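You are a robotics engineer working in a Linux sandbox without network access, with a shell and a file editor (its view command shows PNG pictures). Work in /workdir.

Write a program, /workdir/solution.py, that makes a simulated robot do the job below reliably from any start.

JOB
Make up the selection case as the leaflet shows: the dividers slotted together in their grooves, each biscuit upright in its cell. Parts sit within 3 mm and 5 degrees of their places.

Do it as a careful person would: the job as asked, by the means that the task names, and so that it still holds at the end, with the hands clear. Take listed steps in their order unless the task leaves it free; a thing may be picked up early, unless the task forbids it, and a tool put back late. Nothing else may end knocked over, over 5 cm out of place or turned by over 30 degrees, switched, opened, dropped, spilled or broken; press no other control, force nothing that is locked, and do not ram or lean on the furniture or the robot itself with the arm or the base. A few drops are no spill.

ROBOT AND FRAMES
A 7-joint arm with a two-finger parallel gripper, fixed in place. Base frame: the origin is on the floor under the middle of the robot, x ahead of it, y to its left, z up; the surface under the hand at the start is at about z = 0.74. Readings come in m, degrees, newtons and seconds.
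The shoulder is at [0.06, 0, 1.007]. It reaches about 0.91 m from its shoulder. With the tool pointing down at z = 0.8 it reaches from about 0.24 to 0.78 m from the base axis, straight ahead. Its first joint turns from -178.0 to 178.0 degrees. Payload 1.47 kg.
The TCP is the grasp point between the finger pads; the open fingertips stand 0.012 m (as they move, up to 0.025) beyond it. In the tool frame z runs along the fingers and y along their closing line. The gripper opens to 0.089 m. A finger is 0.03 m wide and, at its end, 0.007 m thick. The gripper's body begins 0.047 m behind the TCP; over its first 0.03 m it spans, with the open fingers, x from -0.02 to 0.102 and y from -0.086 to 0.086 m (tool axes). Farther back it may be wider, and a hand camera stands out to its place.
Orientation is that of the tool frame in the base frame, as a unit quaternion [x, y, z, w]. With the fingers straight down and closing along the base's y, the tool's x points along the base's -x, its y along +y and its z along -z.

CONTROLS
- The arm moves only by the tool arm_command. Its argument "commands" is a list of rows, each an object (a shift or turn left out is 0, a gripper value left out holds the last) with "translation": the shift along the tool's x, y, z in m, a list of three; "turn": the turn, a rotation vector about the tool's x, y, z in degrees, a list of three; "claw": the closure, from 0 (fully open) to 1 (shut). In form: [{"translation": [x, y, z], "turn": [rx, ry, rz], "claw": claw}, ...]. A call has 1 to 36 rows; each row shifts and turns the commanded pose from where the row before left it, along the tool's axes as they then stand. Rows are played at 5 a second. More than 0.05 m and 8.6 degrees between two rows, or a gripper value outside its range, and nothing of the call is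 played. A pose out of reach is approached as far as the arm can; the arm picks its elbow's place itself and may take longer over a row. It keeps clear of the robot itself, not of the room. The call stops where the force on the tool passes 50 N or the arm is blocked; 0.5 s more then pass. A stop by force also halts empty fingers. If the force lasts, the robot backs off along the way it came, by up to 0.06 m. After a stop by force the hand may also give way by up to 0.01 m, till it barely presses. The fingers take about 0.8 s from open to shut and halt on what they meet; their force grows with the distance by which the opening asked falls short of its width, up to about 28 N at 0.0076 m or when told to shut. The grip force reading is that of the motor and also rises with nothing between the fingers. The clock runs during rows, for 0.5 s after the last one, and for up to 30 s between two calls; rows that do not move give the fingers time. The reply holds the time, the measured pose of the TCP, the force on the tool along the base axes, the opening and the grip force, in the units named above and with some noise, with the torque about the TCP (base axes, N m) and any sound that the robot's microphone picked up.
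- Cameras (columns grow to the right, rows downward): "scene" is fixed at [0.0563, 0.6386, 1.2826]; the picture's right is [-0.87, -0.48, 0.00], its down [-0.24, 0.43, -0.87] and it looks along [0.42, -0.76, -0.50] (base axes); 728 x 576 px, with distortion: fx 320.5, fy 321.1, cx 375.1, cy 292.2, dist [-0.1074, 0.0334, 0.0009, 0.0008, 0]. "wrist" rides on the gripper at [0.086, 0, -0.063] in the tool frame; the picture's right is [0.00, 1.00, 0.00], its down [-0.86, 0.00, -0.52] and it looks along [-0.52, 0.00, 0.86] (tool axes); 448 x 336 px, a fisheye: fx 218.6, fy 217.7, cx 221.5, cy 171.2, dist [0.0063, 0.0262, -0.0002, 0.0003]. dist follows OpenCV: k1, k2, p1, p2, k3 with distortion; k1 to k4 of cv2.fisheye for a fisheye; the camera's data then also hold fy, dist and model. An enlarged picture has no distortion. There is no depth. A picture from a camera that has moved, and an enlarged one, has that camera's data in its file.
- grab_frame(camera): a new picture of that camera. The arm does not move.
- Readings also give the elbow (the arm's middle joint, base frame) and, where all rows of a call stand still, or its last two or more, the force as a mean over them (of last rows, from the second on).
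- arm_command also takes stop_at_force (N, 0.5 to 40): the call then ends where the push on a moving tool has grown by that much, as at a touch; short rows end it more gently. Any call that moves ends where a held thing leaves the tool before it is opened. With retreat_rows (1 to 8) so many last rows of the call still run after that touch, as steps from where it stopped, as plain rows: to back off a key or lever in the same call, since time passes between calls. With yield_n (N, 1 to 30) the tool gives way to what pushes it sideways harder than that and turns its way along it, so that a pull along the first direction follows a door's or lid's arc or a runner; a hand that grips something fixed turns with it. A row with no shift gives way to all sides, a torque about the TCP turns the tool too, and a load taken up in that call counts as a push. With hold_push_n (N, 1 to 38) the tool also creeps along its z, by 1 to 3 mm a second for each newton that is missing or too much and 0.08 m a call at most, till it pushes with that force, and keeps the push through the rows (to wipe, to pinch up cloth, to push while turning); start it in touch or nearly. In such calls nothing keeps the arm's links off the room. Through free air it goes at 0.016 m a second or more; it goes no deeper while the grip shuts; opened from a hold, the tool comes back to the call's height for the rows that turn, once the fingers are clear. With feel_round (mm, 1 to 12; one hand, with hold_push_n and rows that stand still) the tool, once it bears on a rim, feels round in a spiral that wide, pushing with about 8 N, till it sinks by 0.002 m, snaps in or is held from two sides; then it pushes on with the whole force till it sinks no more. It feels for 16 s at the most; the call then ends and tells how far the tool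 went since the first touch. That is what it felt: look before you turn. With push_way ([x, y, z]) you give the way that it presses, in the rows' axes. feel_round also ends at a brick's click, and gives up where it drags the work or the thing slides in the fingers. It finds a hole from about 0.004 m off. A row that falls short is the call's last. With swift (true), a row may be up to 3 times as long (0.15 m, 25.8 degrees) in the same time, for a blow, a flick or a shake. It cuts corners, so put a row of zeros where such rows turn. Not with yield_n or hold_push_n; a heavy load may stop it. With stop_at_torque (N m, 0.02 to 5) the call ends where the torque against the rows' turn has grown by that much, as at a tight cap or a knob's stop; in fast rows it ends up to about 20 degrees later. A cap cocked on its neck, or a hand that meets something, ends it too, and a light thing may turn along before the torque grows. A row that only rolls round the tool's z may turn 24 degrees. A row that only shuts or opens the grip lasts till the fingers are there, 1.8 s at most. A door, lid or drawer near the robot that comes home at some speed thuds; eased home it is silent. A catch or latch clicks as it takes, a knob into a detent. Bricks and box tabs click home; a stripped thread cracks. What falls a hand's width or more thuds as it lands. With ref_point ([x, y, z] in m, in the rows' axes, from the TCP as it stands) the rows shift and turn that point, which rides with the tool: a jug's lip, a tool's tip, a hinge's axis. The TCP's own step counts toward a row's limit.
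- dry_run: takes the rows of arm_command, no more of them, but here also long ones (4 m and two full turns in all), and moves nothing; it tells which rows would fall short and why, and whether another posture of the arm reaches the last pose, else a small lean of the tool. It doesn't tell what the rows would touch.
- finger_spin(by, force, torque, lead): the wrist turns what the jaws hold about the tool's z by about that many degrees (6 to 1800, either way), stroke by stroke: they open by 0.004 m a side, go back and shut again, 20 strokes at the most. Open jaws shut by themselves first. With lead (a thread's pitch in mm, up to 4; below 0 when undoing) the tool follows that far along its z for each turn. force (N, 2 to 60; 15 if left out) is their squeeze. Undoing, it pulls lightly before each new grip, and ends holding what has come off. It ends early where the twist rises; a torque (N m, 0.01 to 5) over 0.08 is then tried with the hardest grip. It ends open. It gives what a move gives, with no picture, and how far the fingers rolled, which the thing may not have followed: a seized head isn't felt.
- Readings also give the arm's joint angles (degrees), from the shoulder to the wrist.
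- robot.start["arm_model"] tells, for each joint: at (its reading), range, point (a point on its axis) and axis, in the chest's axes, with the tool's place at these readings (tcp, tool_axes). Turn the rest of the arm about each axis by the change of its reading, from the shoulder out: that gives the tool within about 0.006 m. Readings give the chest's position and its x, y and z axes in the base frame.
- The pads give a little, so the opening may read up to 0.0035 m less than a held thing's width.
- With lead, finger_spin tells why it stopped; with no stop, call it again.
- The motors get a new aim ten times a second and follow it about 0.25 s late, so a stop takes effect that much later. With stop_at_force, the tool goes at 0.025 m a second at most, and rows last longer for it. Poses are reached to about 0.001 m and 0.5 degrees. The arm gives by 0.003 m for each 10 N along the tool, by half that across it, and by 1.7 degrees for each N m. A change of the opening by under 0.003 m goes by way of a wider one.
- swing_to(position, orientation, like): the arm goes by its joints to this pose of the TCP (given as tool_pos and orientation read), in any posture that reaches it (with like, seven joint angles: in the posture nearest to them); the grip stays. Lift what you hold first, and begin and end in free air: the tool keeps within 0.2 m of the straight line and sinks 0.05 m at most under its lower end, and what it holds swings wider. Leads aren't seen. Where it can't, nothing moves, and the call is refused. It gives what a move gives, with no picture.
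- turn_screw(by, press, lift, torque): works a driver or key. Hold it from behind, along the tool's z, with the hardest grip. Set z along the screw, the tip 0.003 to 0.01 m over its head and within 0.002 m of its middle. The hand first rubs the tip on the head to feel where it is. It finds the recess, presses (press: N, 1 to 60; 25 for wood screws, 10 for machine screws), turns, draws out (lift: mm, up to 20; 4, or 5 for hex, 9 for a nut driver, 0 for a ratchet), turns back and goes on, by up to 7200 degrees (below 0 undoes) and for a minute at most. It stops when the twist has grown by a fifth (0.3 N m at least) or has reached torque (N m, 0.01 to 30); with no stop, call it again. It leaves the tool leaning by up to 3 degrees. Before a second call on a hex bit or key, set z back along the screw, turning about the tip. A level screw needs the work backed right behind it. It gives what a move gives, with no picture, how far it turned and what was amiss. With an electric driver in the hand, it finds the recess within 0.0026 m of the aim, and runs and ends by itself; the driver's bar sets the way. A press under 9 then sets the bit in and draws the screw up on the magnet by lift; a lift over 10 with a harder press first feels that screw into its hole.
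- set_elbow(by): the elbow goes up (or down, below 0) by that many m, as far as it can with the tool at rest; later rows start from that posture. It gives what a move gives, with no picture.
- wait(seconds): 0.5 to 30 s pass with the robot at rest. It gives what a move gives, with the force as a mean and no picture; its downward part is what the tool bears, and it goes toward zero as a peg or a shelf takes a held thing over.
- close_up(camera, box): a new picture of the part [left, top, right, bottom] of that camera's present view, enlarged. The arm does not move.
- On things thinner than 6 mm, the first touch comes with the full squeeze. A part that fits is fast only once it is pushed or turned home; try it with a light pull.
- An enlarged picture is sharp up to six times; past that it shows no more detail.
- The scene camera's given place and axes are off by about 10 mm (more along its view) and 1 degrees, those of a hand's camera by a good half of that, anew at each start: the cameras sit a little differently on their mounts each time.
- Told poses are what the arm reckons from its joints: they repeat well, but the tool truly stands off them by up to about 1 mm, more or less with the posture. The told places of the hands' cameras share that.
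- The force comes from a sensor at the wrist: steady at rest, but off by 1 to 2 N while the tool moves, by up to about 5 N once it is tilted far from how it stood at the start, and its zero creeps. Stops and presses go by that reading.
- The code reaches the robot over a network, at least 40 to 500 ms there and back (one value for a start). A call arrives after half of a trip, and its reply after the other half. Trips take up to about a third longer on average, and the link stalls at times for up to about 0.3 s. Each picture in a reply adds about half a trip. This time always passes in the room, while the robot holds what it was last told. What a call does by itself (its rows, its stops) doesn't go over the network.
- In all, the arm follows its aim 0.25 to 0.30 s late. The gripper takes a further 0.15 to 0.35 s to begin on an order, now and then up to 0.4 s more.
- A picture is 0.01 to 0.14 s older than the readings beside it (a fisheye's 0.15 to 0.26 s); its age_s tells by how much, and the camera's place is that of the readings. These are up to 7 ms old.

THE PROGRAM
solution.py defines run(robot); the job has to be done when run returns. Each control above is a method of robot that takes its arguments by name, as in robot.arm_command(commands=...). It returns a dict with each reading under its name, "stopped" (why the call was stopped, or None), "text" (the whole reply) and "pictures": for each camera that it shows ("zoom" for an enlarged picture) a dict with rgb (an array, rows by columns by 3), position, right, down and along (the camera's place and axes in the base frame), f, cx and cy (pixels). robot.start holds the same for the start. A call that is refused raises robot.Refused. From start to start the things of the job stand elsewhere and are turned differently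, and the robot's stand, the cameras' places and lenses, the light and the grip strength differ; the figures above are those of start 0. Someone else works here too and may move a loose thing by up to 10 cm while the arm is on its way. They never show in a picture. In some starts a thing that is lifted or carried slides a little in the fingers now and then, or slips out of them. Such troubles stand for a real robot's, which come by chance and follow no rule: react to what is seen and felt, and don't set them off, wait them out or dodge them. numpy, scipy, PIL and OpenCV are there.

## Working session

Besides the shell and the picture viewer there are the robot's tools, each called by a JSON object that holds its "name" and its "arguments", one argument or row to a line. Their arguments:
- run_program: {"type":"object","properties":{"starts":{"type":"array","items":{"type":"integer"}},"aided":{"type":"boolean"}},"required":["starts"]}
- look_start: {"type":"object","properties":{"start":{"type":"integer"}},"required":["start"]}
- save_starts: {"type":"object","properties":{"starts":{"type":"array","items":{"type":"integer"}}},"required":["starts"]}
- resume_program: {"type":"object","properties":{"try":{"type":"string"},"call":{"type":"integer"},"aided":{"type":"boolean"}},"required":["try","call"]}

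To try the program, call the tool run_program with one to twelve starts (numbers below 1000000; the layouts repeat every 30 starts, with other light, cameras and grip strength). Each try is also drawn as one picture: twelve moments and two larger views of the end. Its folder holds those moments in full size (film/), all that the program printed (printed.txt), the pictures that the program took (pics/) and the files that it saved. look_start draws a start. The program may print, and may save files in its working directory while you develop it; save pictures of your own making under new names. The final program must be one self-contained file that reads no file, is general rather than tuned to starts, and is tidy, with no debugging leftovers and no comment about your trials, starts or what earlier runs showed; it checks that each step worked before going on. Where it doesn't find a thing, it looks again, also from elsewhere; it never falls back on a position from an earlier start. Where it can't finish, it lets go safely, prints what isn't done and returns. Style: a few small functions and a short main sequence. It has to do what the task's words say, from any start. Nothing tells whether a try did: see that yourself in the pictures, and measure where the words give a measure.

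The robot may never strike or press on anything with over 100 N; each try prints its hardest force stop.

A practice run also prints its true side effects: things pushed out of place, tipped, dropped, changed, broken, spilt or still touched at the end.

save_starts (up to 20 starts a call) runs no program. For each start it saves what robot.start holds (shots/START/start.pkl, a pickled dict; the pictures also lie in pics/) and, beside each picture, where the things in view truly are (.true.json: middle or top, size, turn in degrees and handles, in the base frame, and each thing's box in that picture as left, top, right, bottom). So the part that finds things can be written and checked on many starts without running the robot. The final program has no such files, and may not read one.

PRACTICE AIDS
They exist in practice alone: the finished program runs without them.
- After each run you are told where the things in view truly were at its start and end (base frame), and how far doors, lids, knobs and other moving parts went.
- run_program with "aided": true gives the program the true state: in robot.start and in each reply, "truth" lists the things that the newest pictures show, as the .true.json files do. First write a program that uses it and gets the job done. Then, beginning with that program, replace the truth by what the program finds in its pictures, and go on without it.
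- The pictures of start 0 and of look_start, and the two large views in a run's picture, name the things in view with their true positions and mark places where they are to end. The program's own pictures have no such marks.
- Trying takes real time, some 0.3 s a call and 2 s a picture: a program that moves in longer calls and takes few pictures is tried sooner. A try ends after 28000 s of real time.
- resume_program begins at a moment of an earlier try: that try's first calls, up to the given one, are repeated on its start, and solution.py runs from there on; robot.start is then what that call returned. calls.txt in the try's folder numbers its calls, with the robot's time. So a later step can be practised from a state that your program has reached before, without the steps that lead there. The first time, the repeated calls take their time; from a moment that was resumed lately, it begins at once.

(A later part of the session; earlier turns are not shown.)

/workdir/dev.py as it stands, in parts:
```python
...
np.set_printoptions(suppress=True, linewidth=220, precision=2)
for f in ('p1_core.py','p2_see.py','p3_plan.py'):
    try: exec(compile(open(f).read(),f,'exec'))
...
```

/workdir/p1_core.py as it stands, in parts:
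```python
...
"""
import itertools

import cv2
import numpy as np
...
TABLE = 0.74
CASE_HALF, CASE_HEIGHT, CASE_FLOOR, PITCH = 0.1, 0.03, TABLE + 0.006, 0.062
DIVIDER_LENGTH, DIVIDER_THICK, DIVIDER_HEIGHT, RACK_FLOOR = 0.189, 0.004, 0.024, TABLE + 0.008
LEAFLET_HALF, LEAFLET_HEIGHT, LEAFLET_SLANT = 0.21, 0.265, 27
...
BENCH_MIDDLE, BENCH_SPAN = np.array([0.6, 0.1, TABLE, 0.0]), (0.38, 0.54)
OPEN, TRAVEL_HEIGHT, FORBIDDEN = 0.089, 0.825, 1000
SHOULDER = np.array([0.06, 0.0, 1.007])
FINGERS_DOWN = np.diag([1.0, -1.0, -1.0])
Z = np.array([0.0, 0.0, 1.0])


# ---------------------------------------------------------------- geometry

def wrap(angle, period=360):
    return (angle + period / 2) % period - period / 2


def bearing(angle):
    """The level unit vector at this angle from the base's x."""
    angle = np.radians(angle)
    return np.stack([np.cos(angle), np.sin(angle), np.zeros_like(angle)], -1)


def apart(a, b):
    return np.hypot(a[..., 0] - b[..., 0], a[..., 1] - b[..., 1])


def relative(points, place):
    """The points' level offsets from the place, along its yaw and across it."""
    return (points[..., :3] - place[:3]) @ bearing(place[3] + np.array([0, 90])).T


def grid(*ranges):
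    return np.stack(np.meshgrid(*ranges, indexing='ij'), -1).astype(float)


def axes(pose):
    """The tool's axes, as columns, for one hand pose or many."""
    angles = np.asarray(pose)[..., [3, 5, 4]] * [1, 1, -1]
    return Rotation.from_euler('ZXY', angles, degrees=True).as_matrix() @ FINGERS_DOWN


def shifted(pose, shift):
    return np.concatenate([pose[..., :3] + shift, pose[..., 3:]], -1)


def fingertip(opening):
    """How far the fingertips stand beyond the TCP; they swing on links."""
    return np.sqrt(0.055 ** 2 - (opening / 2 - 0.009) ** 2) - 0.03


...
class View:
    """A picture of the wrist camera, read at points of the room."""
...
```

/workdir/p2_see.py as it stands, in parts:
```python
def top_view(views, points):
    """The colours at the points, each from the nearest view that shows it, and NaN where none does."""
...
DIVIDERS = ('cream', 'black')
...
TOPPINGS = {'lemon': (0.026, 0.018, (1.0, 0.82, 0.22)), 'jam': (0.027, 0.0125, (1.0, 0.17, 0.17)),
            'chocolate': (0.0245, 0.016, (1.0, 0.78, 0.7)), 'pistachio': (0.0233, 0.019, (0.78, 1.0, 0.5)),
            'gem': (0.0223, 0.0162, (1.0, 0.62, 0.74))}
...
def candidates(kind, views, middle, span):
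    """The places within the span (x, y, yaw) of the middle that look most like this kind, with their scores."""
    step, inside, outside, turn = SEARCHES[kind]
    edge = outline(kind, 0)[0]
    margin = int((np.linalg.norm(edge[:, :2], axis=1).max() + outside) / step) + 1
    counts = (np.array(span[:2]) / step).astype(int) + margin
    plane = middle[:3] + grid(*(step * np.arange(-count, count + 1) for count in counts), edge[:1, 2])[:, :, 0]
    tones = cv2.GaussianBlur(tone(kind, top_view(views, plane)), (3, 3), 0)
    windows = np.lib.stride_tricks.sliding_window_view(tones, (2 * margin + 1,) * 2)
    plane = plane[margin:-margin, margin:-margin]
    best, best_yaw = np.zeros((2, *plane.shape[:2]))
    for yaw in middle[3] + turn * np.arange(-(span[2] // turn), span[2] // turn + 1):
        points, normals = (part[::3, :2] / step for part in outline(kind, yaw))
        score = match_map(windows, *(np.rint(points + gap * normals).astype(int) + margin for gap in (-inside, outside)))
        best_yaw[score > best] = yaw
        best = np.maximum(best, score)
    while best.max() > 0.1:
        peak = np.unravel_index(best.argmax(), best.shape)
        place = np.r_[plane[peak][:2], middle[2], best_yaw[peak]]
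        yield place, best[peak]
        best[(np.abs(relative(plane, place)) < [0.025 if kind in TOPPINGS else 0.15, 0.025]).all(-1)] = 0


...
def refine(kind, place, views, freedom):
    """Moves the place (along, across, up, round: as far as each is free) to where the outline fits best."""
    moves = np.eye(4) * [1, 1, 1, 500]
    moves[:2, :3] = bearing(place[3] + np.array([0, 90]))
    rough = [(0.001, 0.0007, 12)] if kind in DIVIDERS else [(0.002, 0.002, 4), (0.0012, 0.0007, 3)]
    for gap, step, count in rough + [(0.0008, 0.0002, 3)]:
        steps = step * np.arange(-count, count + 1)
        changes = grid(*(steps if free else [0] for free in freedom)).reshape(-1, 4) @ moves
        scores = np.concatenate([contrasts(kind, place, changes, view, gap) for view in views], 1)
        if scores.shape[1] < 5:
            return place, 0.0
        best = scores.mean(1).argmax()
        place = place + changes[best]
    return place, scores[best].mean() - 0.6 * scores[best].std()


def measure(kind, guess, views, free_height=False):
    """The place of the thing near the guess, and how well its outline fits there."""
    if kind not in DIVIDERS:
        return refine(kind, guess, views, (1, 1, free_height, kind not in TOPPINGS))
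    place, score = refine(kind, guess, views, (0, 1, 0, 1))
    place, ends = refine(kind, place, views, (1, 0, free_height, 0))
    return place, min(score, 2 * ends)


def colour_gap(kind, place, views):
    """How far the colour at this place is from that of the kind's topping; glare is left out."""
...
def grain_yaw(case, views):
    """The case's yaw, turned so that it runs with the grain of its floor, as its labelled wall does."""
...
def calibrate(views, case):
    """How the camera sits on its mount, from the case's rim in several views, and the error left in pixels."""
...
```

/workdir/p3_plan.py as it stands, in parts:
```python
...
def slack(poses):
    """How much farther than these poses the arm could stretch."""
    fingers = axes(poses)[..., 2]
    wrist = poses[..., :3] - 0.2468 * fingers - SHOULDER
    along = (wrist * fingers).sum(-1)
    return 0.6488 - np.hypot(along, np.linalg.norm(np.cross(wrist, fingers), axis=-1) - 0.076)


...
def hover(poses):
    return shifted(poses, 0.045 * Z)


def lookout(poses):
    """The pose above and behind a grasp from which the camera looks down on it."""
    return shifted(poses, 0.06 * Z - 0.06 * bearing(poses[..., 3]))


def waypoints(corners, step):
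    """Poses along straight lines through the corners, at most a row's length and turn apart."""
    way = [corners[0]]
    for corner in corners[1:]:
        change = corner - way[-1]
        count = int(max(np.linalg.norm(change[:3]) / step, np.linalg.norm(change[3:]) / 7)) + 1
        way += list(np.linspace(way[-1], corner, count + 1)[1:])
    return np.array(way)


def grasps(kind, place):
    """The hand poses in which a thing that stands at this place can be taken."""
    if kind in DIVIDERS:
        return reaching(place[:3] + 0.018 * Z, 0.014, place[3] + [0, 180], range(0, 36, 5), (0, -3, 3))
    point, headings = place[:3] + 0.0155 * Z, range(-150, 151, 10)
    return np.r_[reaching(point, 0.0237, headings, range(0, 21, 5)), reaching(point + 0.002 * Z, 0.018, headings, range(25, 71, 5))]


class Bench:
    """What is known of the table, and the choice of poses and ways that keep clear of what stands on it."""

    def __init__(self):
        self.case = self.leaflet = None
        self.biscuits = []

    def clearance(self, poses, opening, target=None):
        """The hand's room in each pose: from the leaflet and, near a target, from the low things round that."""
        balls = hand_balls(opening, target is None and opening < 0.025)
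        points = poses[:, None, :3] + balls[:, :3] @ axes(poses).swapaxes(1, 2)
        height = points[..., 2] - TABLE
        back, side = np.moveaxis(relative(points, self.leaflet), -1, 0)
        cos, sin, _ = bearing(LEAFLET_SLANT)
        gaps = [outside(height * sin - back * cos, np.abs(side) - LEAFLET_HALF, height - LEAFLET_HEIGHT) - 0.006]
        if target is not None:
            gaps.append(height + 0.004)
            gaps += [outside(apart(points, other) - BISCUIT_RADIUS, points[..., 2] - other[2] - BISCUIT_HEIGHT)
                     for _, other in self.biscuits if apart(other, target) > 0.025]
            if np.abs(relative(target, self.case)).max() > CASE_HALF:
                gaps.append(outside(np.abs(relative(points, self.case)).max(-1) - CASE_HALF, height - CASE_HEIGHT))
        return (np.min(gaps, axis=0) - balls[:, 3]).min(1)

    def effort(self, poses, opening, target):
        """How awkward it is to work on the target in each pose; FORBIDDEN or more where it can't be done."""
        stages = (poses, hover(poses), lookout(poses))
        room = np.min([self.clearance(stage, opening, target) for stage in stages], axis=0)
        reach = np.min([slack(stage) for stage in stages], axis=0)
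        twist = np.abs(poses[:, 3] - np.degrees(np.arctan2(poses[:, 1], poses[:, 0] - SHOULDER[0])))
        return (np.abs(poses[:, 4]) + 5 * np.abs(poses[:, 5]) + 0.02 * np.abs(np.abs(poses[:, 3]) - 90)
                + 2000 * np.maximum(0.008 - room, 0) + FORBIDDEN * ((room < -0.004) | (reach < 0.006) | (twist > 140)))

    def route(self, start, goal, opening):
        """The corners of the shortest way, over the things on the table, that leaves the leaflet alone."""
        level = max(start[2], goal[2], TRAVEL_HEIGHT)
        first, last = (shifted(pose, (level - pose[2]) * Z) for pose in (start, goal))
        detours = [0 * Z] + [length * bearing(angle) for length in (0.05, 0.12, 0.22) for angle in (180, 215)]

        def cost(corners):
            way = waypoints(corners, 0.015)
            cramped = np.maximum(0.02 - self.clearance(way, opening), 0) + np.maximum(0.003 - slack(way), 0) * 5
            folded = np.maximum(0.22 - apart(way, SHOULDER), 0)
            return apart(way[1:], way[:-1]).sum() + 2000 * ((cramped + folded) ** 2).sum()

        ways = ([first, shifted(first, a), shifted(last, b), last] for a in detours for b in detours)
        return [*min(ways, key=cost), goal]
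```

```bash
cd /workdir && python3 - <<'E'
s=open('p1_core.py').read()
s=s.replace("import itertools\n","import itertools\nfrom collections import namedtuple\n")
s=s.replace('''Z = np.array([0.0, 0.0, 1.0])
''','''Z = np.array([0.0, 0.0, 1.0])

# The leaflet's steps. Places are in cells from the middle of the case, along its labelled wall and across it.
Part = namedtuple('Part', 'kind along across turn', defaults=[0])
PARTS = [Part('cream', 0, 0.5), Part('cream', 0, -0.5), Part('black', 0.5, 0, 90), Part('black', -0.5, 0, 90),
         Part('lemon', 0, 0), Part('jam', -1, 0), Part('jam', 1, 0), Part('chocolate', 0, 1), Part('chocolate', 0, -1),
         Part('pistachio', -1, 1), Part('pistachio', 1, -1), Part('gem', 1, 1), Part('gem', -1, -1)]
Thing = namedtuple('Thing', 'kind place score')


class Trouble(Exception):
    """A step did not go as it should."""
''')
open('p1_core.py','w').write(s)
s=open('p3_plan.py').read()
a=s.index("class Bench:"); b=s.index("    def clearance")
head=s[:a]; tail=s[b:].replace("for _, other in self.biscuits if apart(other, target) > 0.025]","for other in self.biscuits() if apart(other, target) > 0.025]").replace("2000 * np.maximum(0.008","4000 * np.maximum(0.008").replace("((room < -0.004) |","((self.clearance(poses, opening) < -0.004) |").replace("target is None and opening < 0.025","opening < 0.025")
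open('p3_plan.py','w').write(head+'''# ---------------------------------------------------------------- the robot and its table

class Arm:
    """The robot's moves and pictures."""

    def __init__(self, robot):
        self.robot, self.reading, self.asked = robot, robot.start, OPEN
        self.mount, self.tint = np.zeros(6), np.ones(3)

    @property
    def pose(self):
        turn = Rotation.from_quat(self.reading['orientation']) * Rotation.from_matrix(FINGERS_DOWN)
        heading, roll, pitch = turn.as_euler('ZXY', degrees=True)
        return np.r_[self.reading['tool_pos'], heading, -pitch, roll]

    @property
    def opening(self):
        return self.reading['gripper_width']

    @property
    def holding(self):
        return self.opening > self.asked + 0.0015

    def unwind(self):
        """Turns the wrist to where it has room to turn both ways."""
        pose = np.array([0.5, -0.1, 1.02, 90, 0, 0])
        self.reading = self.robot.swing_to(position=pose[:3].tolist(), like=[-12, 0, 0, 105, 0, 70, -102],
                                           orientation=Rotation.from_matrix(axes(pose)).as_quat().tolist())

    def play(self, rows, **options):
        """Plays the rows; tells whether a touch ended them."""
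        for first in range(0, len(rows), 36):
            self.reading = self.robot.arm_command(commands=rows[first:first + 36], **options)
            stopped = self.reading['stopped']
            if stopped and 'as was asked' not in stopped:
                raise Trouble(stopped)
            if stopped:
                return True
        return False

    def move(self, *corners, step=0.035, **options):
        way = waypoints([self.pose, *corners], step)
        rows = [{'translation': (axes(a).T @ (b - a)[:3]).tolist(),
                 'turn': Rotation.from_matrix(axes(a).T @ axes(b)).as_rotvec(degrees=True).tolist()}
                for a, b in zip(way, way[1:])]
        touched = self.play(rows + [{}, {}], **options)
        if not touched and np.linalg.norm(self.pose[:3] - way[-1, :3]) > 0.008:
            raise Trouble('the arm fell short of its aim')

    def settle(self, pose):
        """Goes to the pose and takes up most of what it is then off by."""
        self.move(pose, step=0.02)
        error = self.pose - pose
        if np.abs(error[:3]).max() > 0.0006 or np.abs(error[3:]).max() > 0.2:
            self.move(pose + error / 2)

    def lower(self, pose, force=3):
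        """Sinks gently to the pose or to a touch; tells how far above the pose it ended."""
        self.move(pose, step=0.003, stop_at_force=force)
        return self.pose[2] - pose[2]

    def grip(self, opening):
        if opening != self.asked:
            self.asked = opening
            self.play([{'claw': 1 - opening / OPEN}])

    def look(self):
        picture = self.robot.grab_frame(camera='wrist')['pictures']['wrist']
        return View(picture, self.pose, self.opening, self.mount, self.tint)


class Bench:
    """What is known of the table, and the choice of poses and ways that keep clear of what stands on it."""

    def __init__(self, arm):
        self.arm, self.case, self.leaflet = arm, None, None
        self.views, self.loose, self.done = [], [], []

    def goal(self, part):
        offset = PITCH * np.array([part.along, part.across]) @ bearing(self.case[3] + np.array([0, 90]))
        return np.r_[self.case[:2] + offset[:2], CASE_FLOOR, self.case[3] + part.turn]

    def over_case(self, place):
        return np.abs(relative(place, self.case)).max() < CASE_HALF

    def biscuits(self):
        return [thing.place for thing in self.loose if thing.kind in TOPPINGS and thing.score > 0.3]

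    def scan(self, shift=0.0):
        """Pictures the whole table from above, and finds the case and the leaflet."""
        self.views = []
        for y in np.linspace(-0.27, 0.39, 4)[::-1 if self.arm.pose[1] > 0.06 else 1]:
            pose = np.array([0.6 - shift, y + shift, 1.02, 90, 15, 0])
            self.arm.move(pose) if self.leaflet is None else self.travel(pose)
            self.views.append(self.arm.look())
        self.find_furniture()

    def find_furniture(self):
        found = [next(candidates(kind, self.views, BENCH_MIDDLE, (*BENCH_SPAN, turn)), None)
                 for kind, turn in (('case', 45), ('leaflet', 24))]
        if not all(thing and thing.score > 0.25 for thing in found):
            raise Trouble('the case or the leaflet is not to be seen')
        case = measure('case', found[0].place, self.views).place
        case[3] = grain_yaw(case, self.views) if not self.done else self.case[3] + wrap(case[3] - self.case[3], 90)
        self.case, self.leaflet = case, found[1].place

    def tune_camera(self):
        """Learns the camera's colour cast from the grey table, and its true place on the hand from the case."""
        self.scan()
        rgb = np.concatenate([view.picture['rgb'][20:200, 60:330].reshape(-1, 3) for view in self.views]) + 1.0
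        self.arm.tint = np.median(rgb / rgb[:, 1:2], axis=0)
        views = list(self.views)
        for heading in (90, -90):
            poses = np.r_[self.case[:2], 0.9, heading, 0, 0] - np.outer(np.arange(0, 0.2, 0.01), np.eye(6)[0])
            self.travel(poses[np.argmax(slack(poses) > 0.01)])
            views.append(self.arm.look())
        views = [View(view.picture, view.pose, view.opening, np.zeros(6), self.arm.tint) for view in views]
        mount, error = calibrate(views, self.case)
        if error > 1.2:
            raise Trouble('the views of the case disagree')
        self.arm.mount, self.views = mount, views[:-2]
        self.find_furniture()

    def list_loose(self):
        """Lists what the last scan shows of the parts that are still wanted."""
        self.loose = []
        for kind in dict.fromkeys(part.kind for part in PARTS if part not in self.done):
            middle = np.r_[BENCH_MIDDLE[:2], RACK_FLOOR if kind in DIVIDERS else TABLE + 0.002, 0]
            seen = itertools.islice(candidates(kind, self.views, middle, (*BENCH_SPAN, 90)), 40)
            self.loose += list(itertools.islice(filter(self.plausible, seen), 4))

    def plausible(self, thing):
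        """Rules out the leaflet's prints, parts that are already home, and shadows along walls and dividers."""
        kind, place, _ = thing
        back, side = relative(place, self.leaflet)
        if back > -0.01 and abs(side) < LEAFLET_HALF + 0.01:
            return False
        if kind in TOPPINGS:
            home = any(apart(place, self.goal(part)) < 0.02 for part in self.done)
            return not home and colour_gap(kind, place, self.views) < 0.35
        lines = [self.goal(part) for part in self.done + [Part('wall', *wall) for wall in CASE_WALLS]]
        lines += [other.place for other in self.loose if other.score > 0.36]
        return not any((np.abs(relative(place, line)) < [0.07, 0.017]).all() and abs(wrap(place[3] - line[3], 180)) < 7
                       for line in lines)

    def take_guess(self, kind):
        """The likeliest place of a loose thing of this kind, struck off the list; one in the case comes first."""
        def promise(thing):
            return thing.score - 0.3 * apart(thing.place, self.case) + 0.3 * self.over_case(thing.place) * (thing.score > 0.3)

        best = max((thing for thing in self.loose if thing.kind == kind), key=promise, default=None)
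        self.loose = [thing for thing in self.loose if thing is not best]
        return best

    def free_spot(self, place, grasp):
        """A plain piece of table or tray, within easy reach, to which a far biscuit can be brought."""
        right = min(other[1] for other in self.biscuits() + [place])
        plane = grid(np.arange(0.45, 0.78, 0.003), np.arange(right - 0.03, place[1] + 0.15, 0.003), [TABLE])[:, :, 0]
        shade = np.log(np.nan_to_num(top_view(self.views, plane))[..., 2] + 10)
        rough = ndimage.maximum_filter(ndimage.gaussian_gradient_magnitude(shade, 1), 21, mode='constant', cval=1)
        spots, rough = plane[::2, ::2].reshape(-1, 3), rough[::2, ::2].ravel()
        poses = shifted(np.tile(grasp, (len(spots), 1)), spots - place[:3])
        cost = self.effort(poses, 0.054, place) + 1000 * rough + 100 * np.abs(apart(spots, SHOULDER) - 0.6)
        return np.r_[spots[cost.argmin()], 0]

'''+tail.replace("np.abs(relative(target, self.case)).max() > CASE_HALF","not self.over_case(target)").replace('''    def route(self, start, goal, opening):
        """The corners of the shortest way, over the things on the table, that leaves the leaflet alone."""
''','''    def choose(self, poses, opening, target, extra=0):
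        effort = self.effort(poses, opening, target)
        if effort.min() >= FORBIDDEN:
            raise Trouble('the hand cannot get there')
        return poses[(effort + extra).argmin()]

    def travel(self, goal):
        """Takes the shortest way, over the things on the table, that leaves the leaflet alone."""
        start, opening = self.arm.pose, self.arm.opening
''').replace("return [*min(ways, key=cost), goal]","self.arm.move(*min(ways, key=cost), goal)"))
s=open('p3_plan.py').read()
s=s.replace("""        count = int(max(np.linalg.norm(change[:3]) / step, np.linalg.norm(change[3:]) / 7)) + 1
""","""        count = int(np.ceil(max(np.linalg.norm(change[:3]) / step, np.linalg.norm(change[3:]) / 7)))
""")
open('p3_plan.py','w').write(s)
s=open('p2_see.py').read()
s=s.replace("yield place, best[peak]","yield Thing(kind, place, best[peak])").replace("return place, 0.0","return Thing(kind, place, 0.0)").replace("return place, scores[best].mean() - 0.6 * scores[best].std()","return Thing(kind, place, scores[best].mean() - 0.6 * scores[best].std())")
s=s.replace("""    place, score = refine(kind, guess, views, (0, 1, 0, 1))
    place, ends = refine(kind, place, views, (1, 0, free_height, 0))
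    return place, min(score, 2 * ends)
""","""    sides = refine(kind, guess, views, (0, 1, 0, 1))
    ends = refine(kind, sides.place, views, (1, 0, free_height, 0))
    return ends._replace(score=min(sides.score, 2 * ends.score))


def sight(kind, guess, view):
    \"\"\"The thing near the guess in a close view, at whatever height it stands.\"\"\"
    found = [Thing(kind, guess, 0.0)]
    for foot in (guess[2], TABLE + CASE_HEIGHT / 2, TABLE + CASE_HEIGHT):
        span = (0.03, 0.03, 0) if kind in TOPPINGS else (0.012, 0.012, 6)
        for thing in itertools.islice(candidates(kind, [view], np.r_[guess[:2], foot, guess[3]], span), 1):
            thing = measure(kind, thing.place, [view])
            if kind not in TOPPINGS or colour_gap(kind, thing.place, [view]) < 0.35:
                found.append(thing)
    return max(found, key=lambda thing: thing.score * (1.2 if thing.place[2] == guess[2] else 1))
""")
open('p2_see.py','w').write(s)
s=open('p1_core.py').read()
s=s.replace("Thing = namedtuple","CASE_WALLS = [(0, 1.55, 0), (0, -1.55, 0), (1.55, 0, 90), (-1.55, 0, 90)]\nThing = namedtuple")
open('p1_core.py','w').write(s)
E
cat > p4_job.py <<'E'


# ---------------------------------------------------------------- handling

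def openings(kind):
    """How wide the fingers come to a thing, what they are told to shut to, and how wide they leave it in the case."""
    return (0.026, 0.0, 0.02) if kind in DIVIDERS else (0.054, 0.034, 0.0425)


def landings(kind, grasp, place, goal):
    """The hand poses that bring a thing, taken from its place with this grasp, onto the goal."""
    headings = wrap(goal[3] + np.arange(0, 360, 180 if kind in DIVIDERS else 90))
    held = grasp[:3] - place[:3]
    points = goal[:3] + held @ bearing(grasp[3]) * bearing(headings) + held[2] * Z
    return np.c_[points, headings, np.tile([grasp[4], 0], (len(headings), 1))]


def plan_grasp(bench, thing, goal):
    """The grasp that suits both the taking and the placing."""
    wide, _, release = openings(thing.kind)
    options = grasps(thing.kind, thing.place)
    ends = np.concatenate([landings(thing.kind, grasp, thing.place, goal) for grasp in options])
    placing = bench.effort(ends, release, goal).reshape(len(options), -1).min(1)
    return bench.choose(options, wide, thing.place, np.minimum(placing, 100))


def approach(arm, bench, guess, goal):
    """Confirms and measures a thing from two sides. Gives it, with the hand over its grasp, or else None."""
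    bench.travel(lookout(plan_grasp(bench, guess, goal)))
    arm.grip(openings(guess.kind)[0])
    views = [arm.look()]
    thing = sight(guess.kind, guess.place, views[0])
    if thing.score < SEEN:
        return None
    bench.travel(hover(plan_grasp(bench, thing, goal)))
    views.append(arm.look())
    thing = measure(thing.kind, thing.place, views, free_height=True)
    return thing if thing.score >= SEEN else None


def find(arm, bench, part):
    """Goes to a loose thing of the part's kind, and looks round afresh where there is none as expected."""
    for shift, tries in ((None, 1), (0.0, 3), (0.06, 4)):
        if shift is not None:
            bench.scan(shift)
            bench.list_loose()
        for _ in range(tries):
            guess = bench.take_guess(part.kind)
            thing = guess and approach(arm, bench, guess, bench.goal(part))
            if thing:
                return thing
    raise Trouble('it is not to be found')


def pick(arm, grasp, shut):
    """Takes hold and lifts; gives the pose in which the fingers shut."""
    arm.settle(shifted(grasp, 0.022 * Z))
    if arm.lower(grasp, force=5) > 0.004:
        raise Trouble('something is in the way of the fingers')
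    arm.grip(shut)
    grasp = arm.pose
    if arm.holding:
        arm.move(shifted(grasp, 0.025 * Z), step=0.01)
    if not arm.holding:
        raise Trouble('the fingers hold nothing')
    return grasp


def release(arm, opening):
    arm.grip(opening)
    arm.move(hover(arm.pose), step=0.02)


def set_down(arm, bench, pose, opening):
    bench.travel(hover(pose))
    arm.lower(shifted(pose, -0.002 * Z))
    release(arm, opening)


def carry(arm, bench, part, grasp, place):
    """Brings the held thing over its goal, and gives its landing pose once the case is seen to be there."""
    def landing():
        goal = bench.goal(part)
        return bench.choose(landings(part.kind, grasp, place, goal), openings(part.kind)[2], goal)

    for _ in range(4):
        bench.travel(hover(landing()))
        expected, seen = bench.case, measure('case', bench.case, [arm.look()])
        if seen.score < SEEN:
            bench.scan()
            continue
        bench.case = seen.place
        if apart(expected, seen.place) < 0.003:
            return landing()
    raise Trouble('the case cannot be measured')


def slot_in(arm, landing):
    """Pushes a divider home; where it catches, it is tried a little farther along."""
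    for nudge in (0, 0.0015, -0.0015, 0.003, -0.003):
        aim = shifted(landing, nudge * bearing(landing[3]) - 0.002 * Z)
        arm.settle(shifted(aim, 0.033 * Z))
        height = arm.lower(aim, force=5)
        for _ in range(2):
            if 0.006 < height:
                height = arm.lower(aim, force=6)
        if height < 0.01:
            return
    raise Trouble('the divider does not go into its grooves')


def stand_in(arm, landing):
    """Lowers a biscuit into its cell, as deep as the fingers fit between the walls."""
    tips = landing[2] + fingertip(arm.opening) * axes(landing)[2, 2] - CASE_FLOOR
    aim = shifted(landing, max(0.018 - tips, 0) * Z)
    arm.settle(shifted(aim, 0.03 * Z))
    if arm.lower(aim) > 0.009 and arm.lower(aim) > 0.009:
        raise Trouble('the biscuit does not go into its cell')


def seated(arm, bench, part):
    """Looks at the part in the case; tells whether it sits in its place."""
    goal = bench.goal(part)
    pose = bench.choose(grasps(part.kind, goal), arm.opening, goal)
    bench.travel(hover(pose) if part.kind in DIVIDERS else lookout(pose))
    view = arm.look()
    case = measure('case', bench.case, [view])
    if case.score >= SEEN:
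        bench.case = case.place
    goal = bench.goal(part)
    thing = measure(part.kind, goal, [view], free_height=part.kind in DIVIDERS)
    return thing.score >= SEEN and np.linalg.norm(thing.place[:3] - goal[:3]) < 0.005


def install(arm, bench, part):
    """One attempt to fetch the part and put it in its place; tells whether it now sits there."""
    wide, shut, free = openings(part.kind)
    thing = find(arm, bench, part)
    grasp = pick(arm, plan_grasp(bench, thing, bench.goal(part)), shut)
    try:
        if part.kind in TOPPINGS and grasp[4] > 22:  # a hand that leans so far does not fit into a cell
            spot = bench.free_spot(thing.place, grasp)
            set_down(arm, bench, shifted(grasp, spot[:3] - thing.place[:3]), wide)
            bench.loose.append(Thing(part.kind, spot, 1.0))
            return False
        landing = carry(arm, bench, part, grasp, thing.place)
        (slot_in if part.kind in DIVIDERS else stand_in)(arm, landing)
        release(arm, free)
    finally:
        if arm.holding:
            set_down(arm, bench, grasp, wide)
    return seated(arm, bench, part)


def run(robot):
    arm = Arm(robot)
    bench = Bench(arm)
    try:
        arm.unwind()
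        bench.tune_camera()
        bench.list_loose()
        for part in PARTS:
            for _ in range(4):
                try:
                    if install(arm, bench, part):
                        break
                except Trouble as trouble:
                    print(part, trouble)
                    bench.scan()
                    bench.list_loose()
            else:
                raise Trouble('too many attempts')
            bench.done.append(part)
    except (Trouble, robot.Refused) as trouble:
        print(trouble, [part for part in PARTS if part not in bench.done])
    bench.travel(np.array([0.5, bench.case[1], 1.0, 90, 0, 0]))
E
sed -i 's/^OPEN, TRAVEL_HEIGHT, FORBIDDEN = 0.089, 0.825, 1000/OPEN, TRAVEL_HEIGHT, FORBIDDEN, SEEN = 0.089, 0.825, 1000, 0.18/' p1_core.py
cat > p9_log.py <<'E'


# ================= development only =================
import pickle as _pk, traceback as _tb, time as _time
np.set_printoptions(suppress=True, linewidth=220, precision=4)
_N={'selection case':'case','cream divider':'cream','black divider':'black','lemon round':'lemon','jam drop':'jam','chocolate cup':'chocolate','pistachio macaron':'pistachio','iced gem':'gem'}
_f=open('trace.txt','w'); _G={'truth':[],'log':[],'t':0,'tag':''}; _print=print
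def _w(*a): _print('%6.1f'%_G['t'],*a,file=_f,flush=True)
def print(*a): _print(*a); _w('PRINT',*a)
def _true(kind,p):
    T=[t for t in _G['truth'] if _N.get(t['name'])==kind.split()[-1]]
    return min(T,key=lambda t:np.hypot(*(np.array(t['centre'][:2])-p[:2]))) if T else None
def _err(th):
    t=_true(th.kind,th.place); s='%s %s s%.2f'%(th.kind,th.place,th.score)
    if t: s+=' err %s dyaw %.1f tilt %s'%(((th.place[:3]-np.r_[t['centre'][:2],t['foot_top_z'][0]])*1e3).round(1),wrap(th.place[3]-t['yaw'],180)*(th.kind not in TOPPINGS),t['tilt'])
    return s
def _hook(owner,name,before=None,after=None):
    get=(lambda:owner[name]) if isinstance(owner,dict) else (lambda:getattr(owner,name))
    try: fn=get()
    except (KeyError,AttributeError): return
    def g(*a,**k):
        if before: before(*a,**k)
        old=_G['tag']; _G['tag']=old+'/'+name
        try: r=fn(*a,**k)
        finally: _G['tag']=old
        if after: after(r,*a,**k)
        return r
    owner.__setitem__(name,g) if isinstance(owner,dict) else setattr(owner,name,g)
class _Robot:
    def __init__(s,r): s.r=r; s.start=r.start; s.Refused=r.Refused
    def __getattr__(s,n):
        def g(**k):
            r=getattr(s.r,n)(**k); _G['t']=r.get('time_s',_G['t'])
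            if r.get('truth') and n=='grab_frame': _G['truth']=r['truth']
            if 'thud' in r['text'] or 'click' in r['text']: _w('SOUND',r['text'][-120:])
            if r.get('stopped') and 'as was asked' not in r['stopped']: _w('STOP',r['stopped'][:80],r['tool_pos'],r['gripper_width'])
            return r
        return g
def _looked(v,arm):
    _G['log'].append(dict(v.picture,rgb=cv2.imencode('.png',v.picture['rgb'])[1],tag=_G['tag'],part=tuple(_G.get('part',())),pose=v.pose,width=v.opening,mount=arm.mount,tint=arm.tint,truth=_G['truth'],time=_G['t'],joints=arm.reading['joint angles']))
_g=globals()
_hook(Arm,'look',after=_looked)
_hook(Bench,'__init__',after=lambda r,b,a:_G.update(bench=b,arm=a))
_hook(Arm,'lower',after=lambda r,a,p,**k:_w('   lower',((a.pose-p)[:3]*1e3).round(1),a.reading['ft_force']))
_hook(Bench,'scan',before=lambda *a:_w('scan'))
_hook(Bench,'list_loose',after=lambda r,b,*a:_w('loose',' '.join('%s(%.2f,%.2f)%.2f'%(t.kind[:3]+t.kind[4:7]*(' ' in t.kind),*t.place[:2],t.score) for t in b.loose)))
_hook(Bench,'free_spot',after=lambda r,*a:_w('  spot',r))
_hook(_g,'calibrate',after=lambda r,*a:_w('cal',r))
_hook(_g,'measure',after=lambda r,*a,**k:'sight' in _G['tag'] or _w('  measure',len(_G['log'])-1,_G['tag'].split('/')[-1],_err(r)))
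_hook(_g,'sight',after=lambda r,*a,**k:_w('  sight',len(_G['log'])-1,_err(r)))
_hook(_g,'install',before=lambda a,b,p:(_G.update(part=p),_w('INSTALL',tuple(p))))
_hook(_g,'pick',after=lambda r,a,*x:_w('  picked',r,a.opening,a.reading['grasp_force']))
for _n in ('nudge','stand_up','scoop','set_down'): _hook(_g,_n,before=lambda *a,_n=_n,**k:_w('  '+_n.upper()))
#INJECT
_run=run
def run(robot):
    try:
        _run(_Robot(robot)); _G['arm'].look(); b=_G['bench']; C=_true('case',b.case)
        if C:
            b.case=np.r_[C['centre'][:2],TABLE,b.case[3]+wrap(C['yaw']-b.case[3],180)]; o=[]
            for p in PARTS:
                g=b.goal(p); t=_true(p.kind,g); o.append((np.linalg.norm(np.r_[t['centre'][:2],t['foot_top_z'][0]]-g[:3])*1e3,t['tilt']) if t else (999,0))
            _w('END',np.array(o)[:,0].round(1),'tilt',np.array(o)[:,1].max(),'cpu',round(_time.process_time()))
    except Exception: _w('CRASH',_tb.format_exc())
    finally: _pk.dump(_G['log'],open('log.pkl','wb'))
E
cat > build.py <<'E'
import sys
s=''.join(open(f).read() for f in ('p1_core.py','p2_see.py','p3_plan.py','p4_job.py'))
if sys.argv[1:]!=['final']: s+=open('p9_log.py').read().replace('#INJECT',''.join(open(f).read() for f in sys.argv[1:]))
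open('solution.py','w').write(s); compile(s,'solution.py','exec'); print(s.count('\n'),'lines')
E
python3 build.py && python3 -m pyflakes solution.py 2>&1 | head
```

```text
834 lines
python3.13: No module named pyflakes
```

{"name": "run_program", "arguments": {
  "starts": [32,48],
  "aided": true
}}

```text
start 32: the program ran to its end; ended at 621 s after 293 calls; force stops 0; side effects: none; picture: runs/011_start32/film.png
truly, at the start (base frame, m): selection case middle [0.611, 0.048, 0.755], turned -77.0 degrees; cream divider middle [0.566, 0.282, 0.76], turned -85.0 degrees; cream divider middle [0.605, 0.286, 0.76], turned -85.0 degrees; black divider middle [0.645, 0.289, 0.76], turned -85.0 degrees; black divider middle [0.685, 0.293, 0.76], turned -85.0 degrees; iced gem middle [0.369, -0.186, 0.754], turned -41.0 degrees; chocolate cup middle [0.398, -0.309, 0.754], turned -53.0 degrees; pistachio macaron middle [0.536, -0.273, 0.757], turned 110.0 degrees; jam drop middle [0.416, -0.095, 0.754], turned 74.0 degrees; lemon round middle [0.63, -0.284, 0.757], turned -7.0 degrees; jam drop middle [0.856, -0.208, 0.754], turned 109.0 degrees; pistachio macaron middle [0.428, 0.125, 0.754], turned -31.0 degrees; chocolate cup middle [0.443, 0.034, 0.754], turned 13.0 degrees; iced gem middle [0.596, -0.198, 0.757], turned 102.0 degrees; divider rack middle [0.625, 0.288, 0.748], turned -85.0 degrees; fuse cap middle [0.528, 0.461, 0.751], turned 90.0 degrees
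truly, at the end (base frame, m): selection case middle [0.608, 0.047, 0.755], turned -77.0 degrees; cream divider middle [0.637, 0.054, 0.758], turned -77.0 degrees; cream divider middle [0.577, 0.04, 0.758], turned -77.0 degrees; black divider middle [0.614, 0.017, 0.758], turned 13.0 degrees; black divider middle [0.601, 0.077, 0.758], turned 13.0 degrees; iced gem middle [0.682, -0.003, 0.759], turned 152.0 degrees; chocolate cup middle [0.668, 0.058, 0.759], turned 138.0 degrees; pistachio macaron middle [0.654, 0.119, 0.759], turned -57.0 degrees; jam drop middle [0.594, 0.105, 0.759], turned -92.0 degrees; lemon round middle [0.609, 0.045, 0.759], turned -174.0 degrees; jam drop middle [0.621, -0.014, 0.759], turned -58.0 degrees; pistachio macaron middle [0.561, -0.029, 0.759], turned 162.0 degrees; chocolate cup middle [0.547, 0.032, 0.759], turned -155.0 degrees; iced gem middle [0.534, 0.092, 0.759], turned -66.0 degrees; baking tray middle [0.593, -0.202, 0.744], turned -90.0 degrees; divider rack middle [0.624, 0.288, 0.748], turned -85.0 degrees

start 48: the program ran to its end; ended at 23 s after 12 calls; force stops 0; side effects: none; picture: runs/011_start48/film.png
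truly, at the start (base frame, m): selection case middle [0.732, 0.205, 0.755], turned -2.0 degrees; cream divider middle [0.504, 0.419, 0.76], turned -61.0 degrees; cream divider middle [0.539, 0.438, 0.76], turned -61.0 degrees; black divider middle [0.574, 0.458, 0.76], turned -61.0 degrees; black divider middle [0.609, 0.477, 0.76], turned -61.0 degrees; iced gem middle [0.67, -0.129, 0.757], turned 1.0 degrees; chocolate cup middle [0.687, 0.013, 0.757], turned -65.0 degrees; pistachio macaron middle [0.463, -0.1, 0.754], turned 55.0 degrees; jam drop middle [0.487, -0.185, 0.754], turned -81.0 degrees; lemon round middle [0.732, -0.055, 0.757], turned 64.0 degrees; jam drop middle [0.667, -0.187, 0.754], turned 81.0 degrees; pistachio macaron middle [0.451, 0.059, 0.754], turned 164.0 degrees; chocolate cup middle [0.466, 0.187, 0.754], turned -15.0 degrees; iced gem middle [0.766, 0.018, 0.757], turned 26.0 degrees; baking tray middle [0.693, -0.052, 0.744], turned -90.0 degrees
truly, at the end (base frame, m): selection case middle [0.732, 0.205, 0.755], turned -2.0 degrees; cream divider middle [0.504, 0.419, 0.76], turned -61.0 degrees; cream divider middle [0.539, 0.438, 0.76], turned -61.0 degrees; black divider middle [0.574, 0.458, 0.76], turned -61.0 degrees; black divider middle [0.609, 0.477, 0.76], turned -61.0 degrees; iced gem middle [0.67, -0.129, 0.757], turned 1.0 degrees; chocolate cup middle [0.687, 0.013, 0.757], turned -65.0 degrees; pistachio macaron middle [0.463, -0.1, 0.754], turned 55.0 degrees; jam drop middle [0.487, -0.185, 0.754], turned -81.0 degrees; lemon round middle [0.732, -0.055, 0.757], turned 64.0 degrees; jam drop middle [0.667, -0.187, 0.754], turned 81.0 degrees; pistachio macaron middle [0.451, 0.059, 0.754], turned 164.0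 degrees; chocolate cup middle [0.466, 0.187, 0.754], turned -15.0 degrees; iced gem middle [0.766, 0.018, 0.757], turned 26.0 degrees; divider rack middle [0.556, 0.448, 0.748], turned -61.0 degrees; baking tray middle [0.693, -0.052, 0.744], turned -90.0 degrees
the arm fell short of its aim [Part(kind='cream', along=0, across=0.5, turn=0), Part(kind='cream', along=0, across=-0.5, turn=0), Part(kind='black', along=0.5, across=0, turn=90), Part(kind='black', along=-0.5, across=0, turn=90), Part(kind='lemon', along=0, across=0, turn=0), Part(kind='jam', along=-1, across=0, turn=0), Part(kind='jam', along=1, across=0, turn=0), Part(kind='chocolate', along=0, across=1, turn=0), Part(kind='chocolate', along=0, across=-1, turn=0), Part(kind='pistachio', along=-1, across=1, turn=0), Part(kind='pistachio', along=1, across=-1, turn=0), Part(kind='gem', along=1, across=1, turn=0), Part(kind='gem', along=-1, across=-1, turn=0)]
```

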